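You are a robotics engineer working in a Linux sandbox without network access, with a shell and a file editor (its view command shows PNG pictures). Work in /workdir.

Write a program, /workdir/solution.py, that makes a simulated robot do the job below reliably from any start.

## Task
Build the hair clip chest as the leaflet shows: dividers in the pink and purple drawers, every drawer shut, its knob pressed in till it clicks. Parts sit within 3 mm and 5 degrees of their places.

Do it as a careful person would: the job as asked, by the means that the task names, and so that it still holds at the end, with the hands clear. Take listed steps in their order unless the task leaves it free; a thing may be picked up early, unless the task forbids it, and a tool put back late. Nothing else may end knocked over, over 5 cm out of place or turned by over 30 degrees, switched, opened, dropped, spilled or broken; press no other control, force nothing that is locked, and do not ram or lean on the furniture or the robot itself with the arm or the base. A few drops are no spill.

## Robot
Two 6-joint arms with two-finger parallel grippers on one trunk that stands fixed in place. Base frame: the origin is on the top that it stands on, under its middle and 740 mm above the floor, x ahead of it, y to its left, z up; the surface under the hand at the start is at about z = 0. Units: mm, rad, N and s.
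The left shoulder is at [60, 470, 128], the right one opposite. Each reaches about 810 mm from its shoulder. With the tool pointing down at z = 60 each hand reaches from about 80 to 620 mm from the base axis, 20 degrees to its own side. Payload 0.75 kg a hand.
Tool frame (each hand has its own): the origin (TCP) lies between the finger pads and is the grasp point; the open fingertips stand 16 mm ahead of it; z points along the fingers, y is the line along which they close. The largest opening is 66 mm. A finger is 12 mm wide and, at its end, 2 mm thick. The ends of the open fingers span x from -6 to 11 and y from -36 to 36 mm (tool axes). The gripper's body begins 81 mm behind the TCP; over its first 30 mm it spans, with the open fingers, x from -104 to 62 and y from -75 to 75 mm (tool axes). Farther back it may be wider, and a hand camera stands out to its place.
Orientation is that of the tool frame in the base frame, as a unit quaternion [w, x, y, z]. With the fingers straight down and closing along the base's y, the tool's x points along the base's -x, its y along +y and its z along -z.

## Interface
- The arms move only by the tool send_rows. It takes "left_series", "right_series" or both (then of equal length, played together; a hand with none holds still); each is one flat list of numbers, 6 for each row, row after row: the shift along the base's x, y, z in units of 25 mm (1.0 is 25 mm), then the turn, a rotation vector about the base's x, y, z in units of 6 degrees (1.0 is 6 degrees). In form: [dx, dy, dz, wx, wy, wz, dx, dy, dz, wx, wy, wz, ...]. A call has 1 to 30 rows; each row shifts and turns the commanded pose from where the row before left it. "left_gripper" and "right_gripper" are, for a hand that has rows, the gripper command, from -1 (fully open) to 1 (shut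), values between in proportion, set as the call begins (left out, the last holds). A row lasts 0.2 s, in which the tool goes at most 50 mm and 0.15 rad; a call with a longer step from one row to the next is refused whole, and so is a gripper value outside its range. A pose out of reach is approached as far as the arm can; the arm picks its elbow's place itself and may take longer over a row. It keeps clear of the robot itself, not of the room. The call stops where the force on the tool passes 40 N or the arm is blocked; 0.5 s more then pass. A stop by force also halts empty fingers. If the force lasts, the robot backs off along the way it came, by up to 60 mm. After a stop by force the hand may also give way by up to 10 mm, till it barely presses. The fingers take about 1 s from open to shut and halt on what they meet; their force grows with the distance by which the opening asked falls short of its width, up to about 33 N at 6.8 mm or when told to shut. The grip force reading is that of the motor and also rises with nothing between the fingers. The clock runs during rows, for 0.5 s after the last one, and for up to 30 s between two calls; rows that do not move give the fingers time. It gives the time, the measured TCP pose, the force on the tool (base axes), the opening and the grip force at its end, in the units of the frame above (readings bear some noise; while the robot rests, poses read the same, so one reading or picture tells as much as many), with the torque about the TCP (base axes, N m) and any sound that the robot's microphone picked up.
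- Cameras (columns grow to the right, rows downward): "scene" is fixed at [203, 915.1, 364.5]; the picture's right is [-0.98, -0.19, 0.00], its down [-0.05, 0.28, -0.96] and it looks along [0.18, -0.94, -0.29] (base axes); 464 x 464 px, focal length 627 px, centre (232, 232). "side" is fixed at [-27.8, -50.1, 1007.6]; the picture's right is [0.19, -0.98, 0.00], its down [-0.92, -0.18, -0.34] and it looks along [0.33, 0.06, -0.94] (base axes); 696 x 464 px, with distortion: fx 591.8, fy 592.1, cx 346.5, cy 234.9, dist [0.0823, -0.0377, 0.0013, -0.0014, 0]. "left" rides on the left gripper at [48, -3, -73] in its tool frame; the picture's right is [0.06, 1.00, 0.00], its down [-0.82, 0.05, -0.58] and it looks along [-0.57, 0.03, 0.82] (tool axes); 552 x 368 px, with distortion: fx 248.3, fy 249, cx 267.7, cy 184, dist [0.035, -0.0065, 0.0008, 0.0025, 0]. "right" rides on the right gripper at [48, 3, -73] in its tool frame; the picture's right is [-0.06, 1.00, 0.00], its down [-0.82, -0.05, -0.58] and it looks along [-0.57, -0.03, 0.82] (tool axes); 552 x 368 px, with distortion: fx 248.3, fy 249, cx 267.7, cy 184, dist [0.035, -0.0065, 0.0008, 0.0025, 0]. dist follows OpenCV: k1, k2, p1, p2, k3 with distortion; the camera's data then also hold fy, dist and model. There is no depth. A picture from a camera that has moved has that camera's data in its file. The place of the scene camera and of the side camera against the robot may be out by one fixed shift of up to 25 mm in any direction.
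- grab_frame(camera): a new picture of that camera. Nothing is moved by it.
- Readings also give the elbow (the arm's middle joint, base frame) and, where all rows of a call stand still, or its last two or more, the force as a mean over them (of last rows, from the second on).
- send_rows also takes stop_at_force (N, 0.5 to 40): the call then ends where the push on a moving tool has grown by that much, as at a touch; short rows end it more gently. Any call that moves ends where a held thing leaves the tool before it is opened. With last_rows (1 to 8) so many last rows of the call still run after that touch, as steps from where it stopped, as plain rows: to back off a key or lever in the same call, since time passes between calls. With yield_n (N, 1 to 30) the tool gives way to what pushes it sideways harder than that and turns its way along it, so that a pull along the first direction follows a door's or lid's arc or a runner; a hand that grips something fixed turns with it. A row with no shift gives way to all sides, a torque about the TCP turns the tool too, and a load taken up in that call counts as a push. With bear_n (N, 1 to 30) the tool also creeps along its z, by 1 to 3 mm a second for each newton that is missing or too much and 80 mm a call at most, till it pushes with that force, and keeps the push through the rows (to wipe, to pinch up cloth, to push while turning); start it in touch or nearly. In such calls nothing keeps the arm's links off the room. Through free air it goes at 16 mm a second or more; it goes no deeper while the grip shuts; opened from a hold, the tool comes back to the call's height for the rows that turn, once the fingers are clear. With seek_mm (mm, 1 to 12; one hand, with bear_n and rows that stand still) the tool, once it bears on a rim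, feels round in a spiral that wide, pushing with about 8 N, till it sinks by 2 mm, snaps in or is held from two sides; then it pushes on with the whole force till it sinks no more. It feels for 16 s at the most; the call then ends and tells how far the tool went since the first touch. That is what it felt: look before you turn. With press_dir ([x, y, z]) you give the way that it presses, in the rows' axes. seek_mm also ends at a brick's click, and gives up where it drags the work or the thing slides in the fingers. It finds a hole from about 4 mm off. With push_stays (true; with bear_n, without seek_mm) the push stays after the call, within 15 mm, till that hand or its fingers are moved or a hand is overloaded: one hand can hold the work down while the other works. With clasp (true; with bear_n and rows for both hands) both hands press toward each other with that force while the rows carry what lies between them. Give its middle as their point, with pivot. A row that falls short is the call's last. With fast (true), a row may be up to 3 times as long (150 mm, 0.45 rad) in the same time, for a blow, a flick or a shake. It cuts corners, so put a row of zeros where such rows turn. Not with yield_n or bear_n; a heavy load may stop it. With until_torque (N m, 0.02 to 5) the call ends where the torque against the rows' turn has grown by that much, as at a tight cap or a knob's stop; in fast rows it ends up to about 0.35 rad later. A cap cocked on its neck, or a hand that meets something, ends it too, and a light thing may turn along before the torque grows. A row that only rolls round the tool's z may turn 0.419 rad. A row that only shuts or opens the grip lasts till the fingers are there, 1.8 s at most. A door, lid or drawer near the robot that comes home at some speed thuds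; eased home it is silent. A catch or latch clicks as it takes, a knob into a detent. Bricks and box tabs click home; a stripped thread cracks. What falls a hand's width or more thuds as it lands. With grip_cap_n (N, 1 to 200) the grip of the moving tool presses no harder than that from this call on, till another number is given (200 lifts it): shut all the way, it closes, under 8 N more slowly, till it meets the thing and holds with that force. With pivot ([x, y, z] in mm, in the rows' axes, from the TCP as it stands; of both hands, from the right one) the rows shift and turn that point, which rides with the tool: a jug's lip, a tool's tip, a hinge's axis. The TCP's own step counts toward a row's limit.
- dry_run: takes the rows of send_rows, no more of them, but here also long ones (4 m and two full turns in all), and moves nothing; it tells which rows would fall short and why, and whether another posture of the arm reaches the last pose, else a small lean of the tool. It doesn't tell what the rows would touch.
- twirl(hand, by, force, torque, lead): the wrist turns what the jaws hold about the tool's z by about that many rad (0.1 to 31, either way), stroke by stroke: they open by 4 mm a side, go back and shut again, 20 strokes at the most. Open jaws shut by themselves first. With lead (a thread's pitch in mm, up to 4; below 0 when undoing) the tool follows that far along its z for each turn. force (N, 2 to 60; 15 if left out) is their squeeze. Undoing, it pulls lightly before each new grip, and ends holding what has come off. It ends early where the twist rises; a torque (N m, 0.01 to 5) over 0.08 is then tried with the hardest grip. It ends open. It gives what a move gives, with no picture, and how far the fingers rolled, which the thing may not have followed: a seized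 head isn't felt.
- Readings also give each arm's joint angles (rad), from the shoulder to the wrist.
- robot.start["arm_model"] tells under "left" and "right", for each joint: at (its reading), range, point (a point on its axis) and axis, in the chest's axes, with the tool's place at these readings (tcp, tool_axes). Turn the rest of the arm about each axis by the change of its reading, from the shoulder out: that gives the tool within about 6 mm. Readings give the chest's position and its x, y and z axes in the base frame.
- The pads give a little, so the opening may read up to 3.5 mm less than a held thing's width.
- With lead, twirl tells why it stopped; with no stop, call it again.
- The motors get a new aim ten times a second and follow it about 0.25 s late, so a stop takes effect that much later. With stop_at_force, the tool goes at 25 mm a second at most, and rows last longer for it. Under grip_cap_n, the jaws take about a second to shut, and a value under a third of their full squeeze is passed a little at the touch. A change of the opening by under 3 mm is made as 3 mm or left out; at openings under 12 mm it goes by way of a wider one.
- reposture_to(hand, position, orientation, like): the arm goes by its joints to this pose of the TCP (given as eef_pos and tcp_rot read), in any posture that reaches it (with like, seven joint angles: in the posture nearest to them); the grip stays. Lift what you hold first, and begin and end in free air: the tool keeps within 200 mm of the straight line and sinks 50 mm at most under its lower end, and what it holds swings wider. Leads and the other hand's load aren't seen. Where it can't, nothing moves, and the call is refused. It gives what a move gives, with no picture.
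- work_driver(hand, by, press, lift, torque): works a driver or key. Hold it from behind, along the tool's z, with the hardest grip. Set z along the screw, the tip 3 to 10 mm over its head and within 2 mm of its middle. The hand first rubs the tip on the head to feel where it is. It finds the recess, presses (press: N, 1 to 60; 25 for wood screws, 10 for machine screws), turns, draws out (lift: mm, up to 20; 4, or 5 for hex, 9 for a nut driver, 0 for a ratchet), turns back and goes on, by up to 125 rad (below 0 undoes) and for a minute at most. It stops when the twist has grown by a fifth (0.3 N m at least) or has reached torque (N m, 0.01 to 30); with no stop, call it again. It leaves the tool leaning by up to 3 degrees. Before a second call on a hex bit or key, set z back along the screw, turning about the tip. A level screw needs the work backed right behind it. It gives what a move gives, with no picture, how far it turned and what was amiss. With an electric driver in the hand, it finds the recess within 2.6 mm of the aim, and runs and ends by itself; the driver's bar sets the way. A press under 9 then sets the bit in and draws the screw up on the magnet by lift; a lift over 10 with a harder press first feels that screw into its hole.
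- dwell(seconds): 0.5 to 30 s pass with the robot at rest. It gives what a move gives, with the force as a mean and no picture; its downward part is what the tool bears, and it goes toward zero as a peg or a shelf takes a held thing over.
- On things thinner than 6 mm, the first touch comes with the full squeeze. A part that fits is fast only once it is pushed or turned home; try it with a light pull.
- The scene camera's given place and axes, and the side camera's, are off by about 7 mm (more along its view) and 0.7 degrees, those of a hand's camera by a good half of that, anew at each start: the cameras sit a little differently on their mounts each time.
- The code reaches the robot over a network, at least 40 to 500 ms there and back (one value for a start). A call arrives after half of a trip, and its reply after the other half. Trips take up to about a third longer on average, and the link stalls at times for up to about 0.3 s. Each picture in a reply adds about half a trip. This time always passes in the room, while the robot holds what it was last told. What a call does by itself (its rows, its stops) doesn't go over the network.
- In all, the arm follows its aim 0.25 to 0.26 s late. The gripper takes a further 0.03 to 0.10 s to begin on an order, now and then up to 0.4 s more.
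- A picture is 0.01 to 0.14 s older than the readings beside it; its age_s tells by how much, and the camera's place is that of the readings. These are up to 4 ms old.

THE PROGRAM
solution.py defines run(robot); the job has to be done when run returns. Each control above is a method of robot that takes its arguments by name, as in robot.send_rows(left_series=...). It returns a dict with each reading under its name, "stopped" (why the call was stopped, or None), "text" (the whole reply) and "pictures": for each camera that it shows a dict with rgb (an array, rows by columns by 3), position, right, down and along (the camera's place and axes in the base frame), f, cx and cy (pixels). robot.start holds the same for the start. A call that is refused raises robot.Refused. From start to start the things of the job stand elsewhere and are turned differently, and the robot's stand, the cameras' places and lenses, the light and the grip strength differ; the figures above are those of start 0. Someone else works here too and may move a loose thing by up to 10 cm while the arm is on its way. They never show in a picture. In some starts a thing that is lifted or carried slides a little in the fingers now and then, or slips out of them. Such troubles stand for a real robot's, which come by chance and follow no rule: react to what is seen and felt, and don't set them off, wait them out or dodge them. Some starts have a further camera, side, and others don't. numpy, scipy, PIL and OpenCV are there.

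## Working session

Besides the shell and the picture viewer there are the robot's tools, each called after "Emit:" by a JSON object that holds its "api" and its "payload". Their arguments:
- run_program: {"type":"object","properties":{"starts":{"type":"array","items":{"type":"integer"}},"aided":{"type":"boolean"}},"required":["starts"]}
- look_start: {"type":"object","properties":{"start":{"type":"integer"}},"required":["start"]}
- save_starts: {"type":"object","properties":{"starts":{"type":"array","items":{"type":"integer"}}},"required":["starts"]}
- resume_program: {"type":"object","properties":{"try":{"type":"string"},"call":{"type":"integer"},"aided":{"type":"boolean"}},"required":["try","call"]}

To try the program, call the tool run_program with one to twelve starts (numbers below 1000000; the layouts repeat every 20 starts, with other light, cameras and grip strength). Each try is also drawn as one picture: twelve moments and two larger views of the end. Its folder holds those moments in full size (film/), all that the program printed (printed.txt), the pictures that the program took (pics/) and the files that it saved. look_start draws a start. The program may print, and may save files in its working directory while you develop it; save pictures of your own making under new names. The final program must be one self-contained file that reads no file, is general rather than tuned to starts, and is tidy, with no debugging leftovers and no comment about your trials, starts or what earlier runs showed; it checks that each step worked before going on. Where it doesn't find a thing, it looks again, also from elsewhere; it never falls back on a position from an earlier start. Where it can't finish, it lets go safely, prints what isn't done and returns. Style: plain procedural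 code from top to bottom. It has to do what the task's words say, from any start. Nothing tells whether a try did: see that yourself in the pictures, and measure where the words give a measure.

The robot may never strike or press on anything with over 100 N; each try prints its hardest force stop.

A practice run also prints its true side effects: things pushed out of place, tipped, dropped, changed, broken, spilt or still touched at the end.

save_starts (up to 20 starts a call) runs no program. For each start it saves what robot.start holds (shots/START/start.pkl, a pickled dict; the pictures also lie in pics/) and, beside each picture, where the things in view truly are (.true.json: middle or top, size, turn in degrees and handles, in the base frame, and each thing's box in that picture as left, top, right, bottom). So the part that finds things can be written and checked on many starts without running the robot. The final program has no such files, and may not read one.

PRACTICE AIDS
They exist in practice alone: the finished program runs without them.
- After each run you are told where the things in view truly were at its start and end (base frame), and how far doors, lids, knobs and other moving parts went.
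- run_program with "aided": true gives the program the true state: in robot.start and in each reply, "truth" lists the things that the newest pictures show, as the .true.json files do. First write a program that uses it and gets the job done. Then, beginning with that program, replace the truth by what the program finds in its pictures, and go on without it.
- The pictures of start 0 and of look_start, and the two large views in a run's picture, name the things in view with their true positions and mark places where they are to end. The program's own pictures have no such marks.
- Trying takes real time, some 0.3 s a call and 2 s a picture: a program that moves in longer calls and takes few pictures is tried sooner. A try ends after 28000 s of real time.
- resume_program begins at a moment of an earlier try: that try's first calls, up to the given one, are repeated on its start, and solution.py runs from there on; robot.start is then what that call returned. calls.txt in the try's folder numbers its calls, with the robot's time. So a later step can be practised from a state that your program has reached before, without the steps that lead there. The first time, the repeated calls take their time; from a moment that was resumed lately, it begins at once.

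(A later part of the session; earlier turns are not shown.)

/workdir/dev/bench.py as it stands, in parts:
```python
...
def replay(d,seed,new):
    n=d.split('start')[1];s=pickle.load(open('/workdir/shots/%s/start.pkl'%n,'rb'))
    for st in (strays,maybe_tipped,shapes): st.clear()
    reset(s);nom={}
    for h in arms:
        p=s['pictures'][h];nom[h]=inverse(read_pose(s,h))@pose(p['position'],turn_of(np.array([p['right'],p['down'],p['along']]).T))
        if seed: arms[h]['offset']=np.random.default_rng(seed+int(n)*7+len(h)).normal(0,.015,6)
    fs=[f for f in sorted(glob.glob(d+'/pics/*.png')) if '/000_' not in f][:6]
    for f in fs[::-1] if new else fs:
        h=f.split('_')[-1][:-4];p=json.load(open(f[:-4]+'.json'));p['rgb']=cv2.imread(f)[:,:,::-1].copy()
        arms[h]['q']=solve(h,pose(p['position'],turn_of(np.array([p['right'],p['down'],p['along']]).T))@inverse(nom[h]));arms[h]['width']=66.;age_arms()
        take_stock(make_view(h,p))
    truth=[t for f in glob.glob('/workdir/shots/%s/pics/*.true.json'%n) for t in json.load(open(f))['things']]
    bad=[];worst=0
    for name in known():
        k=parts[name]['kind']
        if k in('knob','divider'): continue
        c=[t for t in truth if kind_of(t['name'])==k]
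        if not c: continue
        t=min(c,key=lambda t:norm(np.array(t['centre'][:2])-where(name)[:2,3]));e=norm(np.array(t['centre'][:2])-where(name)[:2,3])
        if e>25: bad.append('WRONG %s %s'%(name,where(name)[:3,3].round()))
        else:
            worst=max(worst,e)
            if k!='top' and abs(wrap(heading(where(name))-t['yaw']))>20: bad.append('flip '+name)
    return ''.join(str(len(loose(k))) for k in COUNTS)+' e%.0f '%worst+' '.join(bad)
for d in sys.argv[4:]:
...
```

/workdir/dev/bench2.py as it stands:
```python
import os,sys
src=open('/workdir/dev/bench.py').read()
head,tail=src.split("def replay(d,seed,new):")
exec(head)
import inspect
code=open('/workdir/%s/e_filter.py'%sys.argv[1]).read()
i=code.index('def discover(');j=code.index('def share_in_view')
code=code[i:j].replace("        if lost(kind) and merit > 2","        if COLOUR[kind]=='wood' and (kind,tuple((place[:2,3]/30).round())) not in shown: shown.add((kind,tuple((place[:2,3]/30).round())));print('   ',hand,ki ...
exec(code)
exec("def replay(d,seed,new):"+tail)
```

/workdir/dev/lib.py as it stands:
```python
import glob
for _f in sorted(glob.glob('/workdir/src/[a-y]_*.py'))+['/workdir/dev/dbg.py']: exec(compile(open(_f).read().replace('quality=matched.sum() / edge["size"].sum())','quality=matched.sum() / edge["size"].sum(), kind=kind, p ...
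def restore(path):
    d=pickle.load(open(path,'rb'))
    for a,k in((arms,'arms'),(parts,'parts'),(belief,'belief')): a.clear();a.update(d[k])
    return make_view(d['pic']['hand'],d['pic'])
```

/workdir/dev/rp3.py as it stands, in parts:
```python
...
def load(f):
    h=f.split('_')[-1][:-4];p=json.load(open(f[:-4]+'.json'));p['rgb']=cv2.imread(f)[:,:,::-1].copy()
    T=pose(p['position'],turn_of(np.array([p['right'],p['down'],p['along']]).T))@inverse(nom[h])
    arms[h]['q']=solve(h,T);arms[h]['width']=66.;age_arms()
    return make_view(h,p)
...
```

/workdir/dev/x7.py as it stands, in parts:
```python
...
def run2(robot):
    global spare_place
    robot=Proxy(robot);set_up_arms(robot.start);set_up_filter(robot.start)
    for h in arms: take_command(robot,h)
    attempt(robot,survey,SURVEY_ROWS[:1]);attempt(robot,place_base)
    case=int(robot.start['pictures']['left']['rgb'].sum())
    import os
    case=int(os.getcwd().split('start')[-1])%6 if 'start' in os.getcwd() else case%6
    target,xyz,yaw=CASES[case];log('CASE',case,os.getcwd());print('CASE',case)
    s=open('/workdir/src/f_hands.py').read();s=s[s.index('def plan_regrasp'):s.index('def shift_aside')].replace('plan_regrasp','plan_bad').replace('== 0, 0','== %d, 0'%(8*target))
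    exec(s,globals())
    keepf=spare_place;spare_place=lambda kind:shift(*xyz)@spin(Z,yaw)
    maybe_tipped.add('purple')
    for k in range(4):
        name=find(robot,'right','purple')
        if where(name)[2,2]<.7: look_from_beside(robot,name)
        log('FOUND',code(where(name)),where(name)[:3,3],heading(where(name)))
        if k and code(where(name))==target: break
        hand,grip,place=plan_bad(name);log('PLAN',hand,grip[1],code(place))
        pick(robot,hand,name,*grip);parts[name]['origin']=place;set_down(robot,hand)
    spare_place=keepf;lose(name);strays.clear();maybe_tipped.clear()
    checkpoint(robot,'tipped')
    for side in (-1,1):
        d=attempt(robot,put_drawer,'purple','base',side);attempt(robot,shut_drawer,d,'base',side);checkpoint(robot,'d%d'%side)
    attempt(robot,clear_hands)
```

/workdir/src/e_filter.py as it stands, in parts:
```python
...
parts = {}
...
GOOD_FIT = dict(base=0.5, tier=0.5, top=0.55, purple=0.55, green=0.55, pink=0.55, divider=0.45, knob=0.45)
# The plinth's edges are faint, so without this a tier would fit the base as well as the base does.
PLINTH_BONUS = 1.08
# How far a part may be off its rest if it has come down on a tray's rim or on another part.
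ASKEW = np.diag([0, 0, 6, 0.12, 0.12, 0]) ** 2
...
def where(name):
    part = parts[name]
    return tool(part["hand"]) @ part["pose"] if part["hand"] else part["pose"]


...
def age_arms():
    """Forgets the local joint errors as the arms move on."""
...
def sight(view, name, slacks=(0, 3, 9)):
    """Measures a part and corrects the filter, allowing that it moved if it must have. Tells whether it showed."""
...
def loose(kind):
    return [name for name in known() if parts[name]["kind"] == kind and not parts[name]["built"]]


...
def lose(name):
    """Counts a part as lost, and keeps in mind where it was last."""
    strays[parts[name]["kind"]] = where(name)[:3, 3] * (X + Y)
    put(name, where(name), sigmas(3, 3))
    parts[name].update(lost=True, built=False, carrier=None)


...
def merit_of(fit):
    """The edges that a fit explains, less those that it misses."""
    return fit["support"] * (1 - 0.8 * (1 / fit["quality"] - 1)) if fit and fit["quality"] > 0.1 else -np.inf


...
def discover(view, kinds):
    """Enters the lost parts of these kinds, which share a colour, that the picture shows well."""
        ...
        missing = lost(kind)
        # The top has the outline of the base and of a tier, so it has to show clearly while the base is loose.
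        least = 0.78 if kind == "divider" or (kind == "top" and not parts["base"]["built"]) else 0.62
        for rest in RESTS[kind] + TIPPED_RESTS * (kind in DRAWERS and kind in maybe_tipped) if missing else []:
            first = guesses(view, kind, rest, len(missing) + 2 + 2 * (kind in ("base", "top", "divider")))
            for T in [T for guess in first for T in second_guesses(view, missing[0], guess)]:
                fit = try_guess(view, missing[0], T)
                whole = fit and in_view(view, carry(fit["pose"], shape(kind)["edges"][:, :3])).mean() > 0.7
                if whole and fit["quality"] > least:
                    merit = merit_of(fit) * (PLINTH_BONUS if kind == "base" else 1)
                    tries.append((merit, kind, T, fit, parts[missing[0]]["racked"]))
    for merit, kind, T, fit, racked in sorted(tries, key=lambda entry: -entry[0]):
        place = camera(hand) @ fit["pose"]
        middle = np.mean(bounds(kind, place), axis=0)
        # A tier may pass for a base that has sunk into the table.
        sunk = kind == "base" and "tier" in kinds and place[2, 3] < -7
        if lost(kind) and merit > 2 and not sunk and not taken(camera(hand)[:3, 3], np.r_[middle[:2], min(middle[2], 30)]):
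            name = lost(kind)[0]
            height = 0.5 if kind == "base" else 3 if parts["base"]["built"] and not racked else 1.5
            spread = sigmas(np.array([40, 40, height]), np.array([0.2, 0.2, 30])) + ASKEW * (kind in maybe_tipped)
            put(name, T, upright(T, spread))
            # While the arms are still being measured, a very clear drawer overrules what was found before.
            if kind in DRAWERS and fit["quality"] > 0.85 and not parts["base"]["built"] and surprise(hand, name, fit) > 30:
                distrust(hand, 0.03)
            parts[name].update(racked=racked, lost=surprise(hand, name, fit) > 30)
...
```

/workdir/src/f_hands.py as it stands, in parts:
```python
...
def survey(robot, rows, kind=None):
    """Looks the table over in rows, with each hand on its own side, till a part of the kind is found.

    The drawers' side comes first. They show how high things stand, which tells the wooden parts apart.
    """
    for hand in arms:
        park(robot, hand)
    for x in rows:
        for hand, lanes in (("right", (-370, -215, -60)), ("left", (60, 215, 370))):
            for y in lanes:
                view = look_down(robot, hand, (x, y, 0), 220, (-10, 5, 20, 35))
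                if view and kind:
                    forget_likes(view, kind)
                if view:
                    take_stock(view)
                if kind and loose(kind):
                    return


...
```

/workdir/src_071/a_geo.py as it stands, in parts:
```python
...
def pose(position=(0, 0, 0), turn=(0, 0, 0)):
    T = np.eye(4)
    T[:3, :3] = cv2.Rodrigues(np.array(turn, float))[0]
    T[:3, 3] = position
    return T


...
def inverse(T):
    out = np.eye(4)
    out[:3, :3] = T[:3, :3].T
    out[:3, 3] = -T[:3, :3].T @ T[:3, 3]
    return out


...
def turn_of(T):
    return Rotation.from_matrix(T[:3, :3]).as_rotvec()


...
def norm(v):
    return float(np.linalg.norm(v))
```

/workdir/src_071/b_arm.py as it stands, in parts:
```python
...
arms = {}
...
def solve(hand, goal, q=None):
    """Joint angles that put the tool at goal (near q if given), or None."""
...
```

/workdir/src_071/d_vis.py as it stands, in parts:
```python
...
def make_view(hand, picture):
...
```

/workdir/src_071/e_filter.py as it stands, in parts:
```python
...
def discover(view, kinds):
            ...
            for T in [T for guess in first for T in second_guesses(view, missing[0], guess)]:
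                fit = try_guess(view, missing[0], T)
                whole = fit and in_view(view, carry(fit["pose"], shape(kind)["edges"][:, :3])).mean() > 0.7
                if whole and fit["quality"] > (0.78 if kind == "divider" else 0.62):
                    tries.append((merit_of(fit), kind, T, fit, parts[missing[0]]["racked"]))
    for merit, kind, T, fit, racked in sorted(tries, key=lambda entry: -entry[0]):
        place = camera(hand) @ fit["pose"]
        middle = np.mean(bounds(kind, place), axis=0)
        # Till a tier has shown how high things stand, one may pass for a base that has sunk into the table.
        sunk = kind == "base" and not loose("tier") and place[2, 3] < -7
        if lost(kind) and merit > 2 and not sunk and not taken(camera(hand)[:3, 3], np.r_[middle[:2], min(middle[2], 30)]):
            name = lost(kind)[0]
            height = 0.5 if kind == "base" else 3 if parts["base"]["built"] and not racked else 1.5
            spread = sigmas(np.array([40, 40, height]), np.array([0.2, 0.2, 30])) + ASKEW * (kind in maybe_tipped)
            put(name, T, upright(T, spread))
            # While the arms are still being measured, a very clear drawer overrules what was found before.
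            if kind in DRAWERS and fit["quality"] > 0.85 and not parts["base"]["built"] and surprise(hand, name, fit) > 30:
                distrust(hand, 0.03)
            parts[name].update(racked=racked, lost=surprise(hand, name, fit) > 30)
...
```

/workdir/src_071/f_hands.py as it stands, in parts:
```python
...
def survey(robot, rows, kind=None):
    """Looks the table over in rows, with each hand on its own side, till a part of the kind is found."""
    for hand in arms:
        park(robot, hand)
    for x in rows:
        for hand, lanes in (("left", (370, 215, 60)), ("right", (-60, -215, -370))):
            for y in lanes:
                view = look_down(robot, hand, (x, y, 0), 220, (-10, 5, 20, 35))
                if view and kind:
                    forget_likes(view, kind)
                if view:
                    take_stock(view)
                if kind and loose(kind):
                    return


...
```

```bash
cd /workdir && cat v/b1.txt v/b2.txt | grep -B42 '^071_start209' | cut -c1-110; cat v/b1.txt v/b2.txt | grep -B14 '^067_start204' | cut -c1-110;  cat v/b1.txt v/b2.txt | grep -B14 '^065_start196' | cut -c1-110
```

```text
    right base [378.  20.   3.] merit 101 q 0.76 whole 0.76 
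    right tier [376.  20.  18.] merit 90 q 0.86 whole 0.73 taken
  pic left [189.  63. 303.]
  pic left [263. 224. 325.]
    left tier [288. 388.   8.] merit 151 q 0.89 whole 0.99 
    left top [445. 232.   5.] merit 62 q 0.94 whole 1.00 
  pic left [267. 374. 324.]
    left tier [434. 386.   5.] merit 108 q 0.90 whole 1.00 
067_start222 ['12122246 e5 ', '12122246 e15 ', '12122246 e5 ']
  pic right [ 272. -365.  316.]
  pic right [ 274. -206.  313.]
  pic right [188. -57. 303.]
    right base [365.  35.   1.] merit 124 q 0.88 whole 0.76 
    right tier [365.  34.  18.] merit 103 q 0.94 whole 0.75 taken
  pic left [197.  61. 294.]
  pic left [276. 215. 315.]
    left top [458. 228.   7.] merit 61 q 0.92 whole 1.00 
  pic left [277. 366. 315.]
    left tier [310. 405.   4.] merit 130 q 0.88 whole 1.00 
    left tier [443. 377.   3.] merit 82 q 0.79 whole 1.00 
  pic right [ 273. -367.  316.]
  pic right [ 275. -207.  313.]
  pic right [191. -58. 303.]
    right base [367.  33.   1.] merit 124 q 0.88 whole 0.76 
    right tier [366.  34.  18.] merit 103 q 0.93 whole 0.75 taken
  pic left [191.  64. 299.]
    left top [541. 226. -55.] merit 24 q 0.89 whole 0.72 
  pic left [255. 228. 350.]
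  pic left [253. 373. 343.]
    left tier [313. 419.  37.] merit 129 q 0.88 whole 1.00 
    left tier [444. 386.  46.] merit 79 q 0.78 whole 1.00 
  pic right [ 273. -362.  316.]
  pic right [ 269. -202.  313.]
  pic right [183. -55. 303.]
    right base [357.  40.   1.] merit 124 q 0.88 whole 0.76 
    right tier [355.  40.  18.] merit 103 q 0.93 whole 0.75 taken
  pic left [201.  63. 305.]
    left top [559. 221. -41.] merit 23 q 0.89 whole 0.72 
  pic left [263. 229. 349.]
  pic left [259. 375. 344.]
    left tier [319. 422.  38.] merit 128 q 0.88 whole 1.00 
    left tier [450. 390.  47.] merit 79 q 0.78 whole 1.00 
071_start209 ['12122206 e14 ', '10122206 e13 WRONG top [547. 219.   4.]', '10122206 e23 WRONG top [554. 221.  
  pic right [199. -56. 296.]
  pic left [211.  62. 280.]
    left base [417.  51. -13.] merit 121 q 0.82 whole 0.93 
    left tier [417.  49.   5.] merit 113 q 0.89 whole 0.94 
    left tier [412.  25.   4.] merit 113 q 0.89 whole 0.94 taken
    left base [411.  26. -13.] merit 64 q 0.63 whole 0.94 taken
    left top [542.  29. -66.] merit 40 q 0.89 whole 1.00 
  pic left [292. 207. 307.]
    left top [468. 219.  -7.] merit 63 q 0.94 whole 1.00 
  pic left [295. 363. 322.]
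    left tier [330. 381.   8.] merit 138 q 0.92 whole 1.00 
    left base [325. 382. -13.] merit 120 q 0.76 whole 1.00 taken
    left tier [457. 381.   5.] merit 101 q 0.87 whole 1.00 
    left base [457. 381. -13.] merit 78 q 0.68 whole 1.00 
067_start204 ['12122246 e2 ', '02122246 e19 WRONG tier 1 [403.  20.   7.]', '02122246 e19 WRONG tier 1 [413.  
    left top [317. 409.  16.] merit 45 q 0.79 whole 0.81 taken
  pic left [281. 374. 314.]
    left tier [453. 399.   3.] merit 99 q 0.87 whole 1.00 
  pic right [ 264. -372.  312.]
  pic right [ 265. -207.  308.]
  pic right [191. -54. 293.]
    right base [410.  57.   3.] merit 68 q 0.69 whole 0.70 
  pic left [185.  61. 303.]
  pic left [266. 209. 325.]
    left tier [309. 389.  13.] merit 117 q 0.89 whole 0.82 
    left tier [317. 386.   6.] merit 117 q 0.89 whole 0.82 taken
    left top [463. 228.   6.] merit 64 q 0.96 whole 1.00 
  pic left [276. 366. 315.]
    left tier [449. 385.   4.] merit 99 q 0.87 whole 1.00 
065_start196 ['12122246 e10 flip base', '12122246 e24 flip base', '12122246 e10 flip base']
```

```bash
cd /workdir && python3 - <<'E'
p='src/e_filter.py';s=open(p).read()
def sub(a,b):
    global s
    assert a in s,a;s=s.replace(a,b)
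sub('''                if whole and fit["quality"] > least:
                    merit = merit_of(fit) * (PLINTH_BONUS if kind == "base" else 1)
                    tries.append((merit, kind, T, fit, parts[missing[0]]["racked"]))
''','''                if whole and fit["quality"] > least:
                    tries.append((merit_of(fit), kind, T, fit, parts[missing[0]]["racked"]))
''')
sub('''# The plinth's edges are faint, so without this a tier would fit the base as well as the base does.
PLINTH_BONUS = 1.08
''','')
sub('''        # A tier may pass for a base that has sunk into the table.
        sunk = kind == "base" and "tier" in kinds and place[2, 3] < -7
''','''        # Till a tier has shown how high things stand, one may pass for a base that has sunk into the table.
        sunk = kind == "base" and not loose("tier") and place[2, 3] < -7
''')
open(p,'w').write(s)
p='src/f_hands.py';s=open(p).read()
sub('("left", (60, 215, 370))','("left", (370, 215, 60))')
open(p,'w').write(s)
p='dev/bench.py';s=open(p).read()
sub('fs[::-1] if new else fs','fs[:2:-1]+fs[:3] if new else fs')
open(p,'w').write(s)
E
diff -r src src_071
L=$(ls -d runs/065_* runs/067_* runs/071_*); A=$(echo "$L" | sed -n '1~2p'); B=$(echo "$L" | sed -n '2~2p')
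(python3 dev/bench2.py src new 0,1,2 $A > v/b1.txt 2>&1 &); python3 dev/bench2.py src new 0,1,2 $B > v/b2.txt 2>&1; while pgrep -f bench2.py >/dev/null; do sleep 5; done
```

```text
diff -r src/e_filter.py src_071/e_filter.py
355,356d354
<         # The top has the outline of the base and of a tier, so it has to show clearly while the base is loose.
<         least = 0.78 if kind == "divider" or (kind == "top" and not parts["base"]["built"]) else 0.62
362c360
<                 if whole and fit["quality"] > least:
---
>                 if whole and fit["quality"] > (0.78 if kind == "divider" else 0.62):
diff -r src/f_hands.py src_071/f_hands.py
120,123c120
<     """Looks the table over in rows, with each hand on its own side, till a part of the kind is found.
< 
<     The drawers' side comes first. They show how high things stand, which tells the wooden parts apart.
<     """
---
>     """Looks the table over in rows, with each hand on its own side, till a part of the kind is found."""
127c124
<         for hand, lanes in (("right", (-370, -215, -60)), ("left", (370, 215, 60))):
---
>         for hand, lanes in (("left", (370, 215, 60)), ("right", (-60, -215, -370))):
Still running in the background as job /tmp/bash_jobs.1000/05a68c052c94 (pid 25003).
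```

```bash
cd /workdir; grep -h _start v/b1.txt v/b2.txt | sort
```

```text
065_start190 ['12122236 e5 ', '12122236 e9 ', '12122236 e5 ']
065_start191 ['11122246 e8 ', '11122246 e8 ', '11122246 e8 ']
065_start192 ['12122246 e7 ', '12122246 e7 ', '12122246 e7 ']
065_start193 ['12122246 e3 ', '12122246 e3 ', '12122246 e4 ']
065_start194 ['12122246 e4 ', '12122246 e4 ', '12122246 e4 ']
065_start195 ['12122246 e4 ', '12122246 e4 ', '12122246 e4 ']
065_start196 ['12122246 e10 flip base', '12122246 e10 flip base', '12122246 e9 flip base']
065_start197 ['12122246 e15 ', '12122246 e7 ', '12122246 e11 ']
065_start198 ['12122246 e2 ', '12122246 e1 ', '12122246 e2 ']
065_start199 ['12122216 e22 ', '12122226 e23 WRONG base [412.   7.   1.]', '12122216 e17 ']
065_start200 ['12122246 e4 ', '12122246 e3 ', '12122246 e4 ']
065_start201 ['12122246 e3 ', '12122246 e2 ', '12122246 e3 ']
067_start191 ['11122246 e8 ', '11122246 e8 ', '11122246 e8 ']
067_start202 ['12122246 e4 ', '12122246 e5 ', '12122246 e4 ']
067_start203 ['12122246 e7 ', '12122246 e7 ', '12122246 e7 ']
067_start204 ['12122246 e2 ', '12122246 e2 ', '12122246 e3 ']
067_start205 ['12122246 e11 ', '12122246 e11 ', '12122246 e11 ']
067_start206 ['12122246 e3 ', '12122246 e2 ', '12122246 e2 ']
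067_start207 ['12122246 e5 ', '12122246 e10 ', '12122246 e10 ']
067_start208 ['12122246 e8 ', '12122246 e8 ', '12122246 e8 ']
067_start209 ['12122216 e14 ', '12122216 e12 ', '12122216 e22 ']
067_start211 ['11122246 e10 WRONG top [268. 377.   9.] flip purple 1', '12122246 e7 flip purple 1', '11122246 e15 WRONG top [265. 379.   9.] flip purple 1']
067_start222 ['12122246 e5 ', '12122246 e6 ', '12122246 e5 ']
067_start224 ['12122216 e9 ', '12122216 e18 ', '12122216 e12 ']
071_start209 ['12122216 e14 ', '12122206 e13 ', '12122216 e23 ']
071_start211 ['11122246 e7 flip purple 1', '11122245 e7 flip purple 1', '12122246 e8 flip tier 2 flip purple 1']
071_start225 ['12122246 e11 ', '12122246 e11 ', '12122246 e11 ']
071_start226 ['12122246 e2 ', '12122246 e2 ', '12122246 e2 ']
071_start227 ['12122226 e6 ', '12122226 e6 ', '12122226 e6 ']
071_start228 ['12122226 e7 ', '12122226 e7 ', '12122226 e7 ']
071_start229 ['12122246 e8 ', '12122246 e9 ', '12122246 e23 WRONG base [353.  42.   0.]']
071_start230 ['12122246 e5 ', '12122246 e14 ', '12122246 e10 ']
071_start231 ['11122246 e8 flip purple 1', '11122246 e8 flip purple 1', '11122246 e8 flip purple 1']
071_start232 ['12122246 e7 ', '12122246 e7 ', '12122246 e7 ']
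071_start233 ['12122246 e4 ', '12122246 e4 ', '12122246 e4 ']
071_start234 ['12122246 e5 ', '12122246 e5 ', '12122246 e5 ']
```

```bash
cd /workdir && python3 - <<'E'
s=open('dev/bench.py').read()
s=s.replace("    truth=[t for f","""    tag=''
    for k,f in enumerate([f for f in sorted(glob.glob(d+'/pics/*.png')) if '/000_' not in f][6:8]):
        h=f.split('_')[-1][:-4];p=json.load(open(f[:-4]+'.json'));p['rgb']=cv2.imread(f)[:,:,::-1].copy()
        arms[h]['q']=solve(h,pose(p['position'],turn_of(np.array([p['right'],p['down'],p['along']]).T))@inverse(nom[h]));age_arms()
        v=make_view(h,p)
        if k==0: lose('base');discover(v,['base']);tag+=h[0]+str(len(loose('base')))
        elif loose('base'):
            b=where('base')[:3,3].copy();tag+=' '+h[0]+str(int(sight(v,'base')))+' d%.0f '%norm(where('base')[:3,3]-b)
    truth=[t for f""").replace("return ''.join","return tag+''.join")
open('dev/bench3.py','w').write(s)
E
R="runs/065_start199 runs/067_start209 runs/071_start209 runs/071_start229 runs/067_start224 runs/065_start197 runs/071_start230 runs/065_start196 runs/067_start211 runs/071_start231"
(python3 dev/bench3.py src new 0,2 $R > v/b1.txt 2>&1 &); python3 dev/bench3.py src_071 old 0,2 $R > v/b2.txt 2>&1; while pgrep -f bench3.py >/dev/null; do sleep 5; done; cat v/b1.txt v/b2.txt
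```

```text
065_start199 ['l1 r1 d12 12122216 e8 ', 'l1 r1 d13 12122216 e9 ']
067_start209 ['l1 r1 d12 12122216 e9 ', 'l1 r1 d6 12122216 e8 ']
071_start209 ['l1 r1 d13 12122216 e9 ', 'l1 r1 d7 12122216 e8 ']
071_start229 ['l1 r1 d1 12122246 e9 ', 'l1 r1 d3 12122246 e10 ']
067_start224 ['l1 r1 d9 12122216 e4 ', 'l1 r1 d14 12122216 e3 ']
065_start197 ['l1 r1 d12 12122246 e6 ', 'l1 r1 d7 12122246 e7 ']
071_start230 ['l1 r1 d1 12122246 e3 ', 'l1 r1 d8 12122246 e4 ']
065_start196 ['l1 r1 d1 12122246 e9 ', 'l1 r1 d1 12122246 e9 ']
067_start211 ['l1 r1 d1 11122246 e7 WRONG top [261. 383.  10.] flip purple 1', 'l1 r1 d4 11122246 e8 WRONG top [262. 384.  10.] flip purple 1']
071_start231 ['l1 r1 d1 11122246 e7 flip purple 1', 'l1 r1 d12 11122246 e7 flip purple 1']
065_start199 ['l1 r1 d2 12122216 e9 ', 'l1 r1 d2 12122216 e9 ']
067_start209 ['l1 r1 d0 12122216 e9 ', 'l1 r1 d1 12122216 e8 ']
071_start209 ['l1 r1 d1 12122216 e10 ', 'l1 r1 d1 12122216 e8 ']
071_start229 ['l1 r1 d1 12122246 e9 flip pink 2', 'l1 r1 d1 12122246 e9 flip pink 2']
067_start224 ['l1 r1 d2 12122226 e3 flip green 2', 'l1 r1 d1 12122216 e3 flip green 2']
065_start197 ['l1 r1 d13 12122246 e7 WRONG top [459. 162.   3.]', 'l1 r1 d10 12122246 e7 WRONG top [459. 162.   3.]']
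071_start230 ['l1 r1 d3 12122246 e3 WRONG top [452. 161.   4.]', 'l1 r1 d10 12122246 e4 WRONG top [452. 161.   4.]']
065_start196 ['l1 r1 d1 12122246 e10 flip green 1', 'l1 r1 d1 12122246 e9 flip green 1']
067_start211 ['l1 r1 d2 11122246 e8 WRONG top [260. 384.  11.]', 'l1 r1 d2 11122246 e8 WRONG top [260. 384.  11.]']
071_start231 ['l1 r1 d1 11122246 e8 ', 'l1 r1 d1 11122246 e8 ']
```

```bash
cd /workdir && python3 dev/final.py && cp solution.py final_072.py && rm -rf src_072 && cp -r src src_072 && diff solution.py final_071.py; python3 -m pyflakes solution.py 2>/dev/null | head; wc -l solution.py; grep -n "log(\|note(" solution.py | head
```

```text
unused top ['run']
2112 lines; longest 125
1133,1134d1132
<         # The top has the outline of the base and of a tier, so it has to show clearly while the base is loose.
<         least = 0.78 if kind == "divider" or (kind == "top" and not parts["base"]["built"]) else 0.62
1140c1138
<                 if whole and fit["quality"] > least:
---
>                 if whole and fit["quality"] > (0.78 if kind == "divider" else 0.62):
1293,1296c1291
<     """Looks the table over in rows, with each hand on its own side, till a part of the kind is found.
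< 
<     The drawers' side comes first. They show how high things stand, which tells the wooden parts apart.
<     """
---
>     """Looks the table over in rows, with each hand on its own side, till a part of the kind is found."""
1300c1295
<         for hand, lanes in (("right", (-370, -215, -60)), ("left", (370, 215, 60))):
---
>         for hand, lanes in (("left", (370, 215, 60)), ("right", (-60, -215, -370))):
2112 solution.py
533:    L = np.log(blur(rgb, 1.0) + 6)
624:    light = np.log(blur(view["rgb"].max(2), 2.0) + 30)
```

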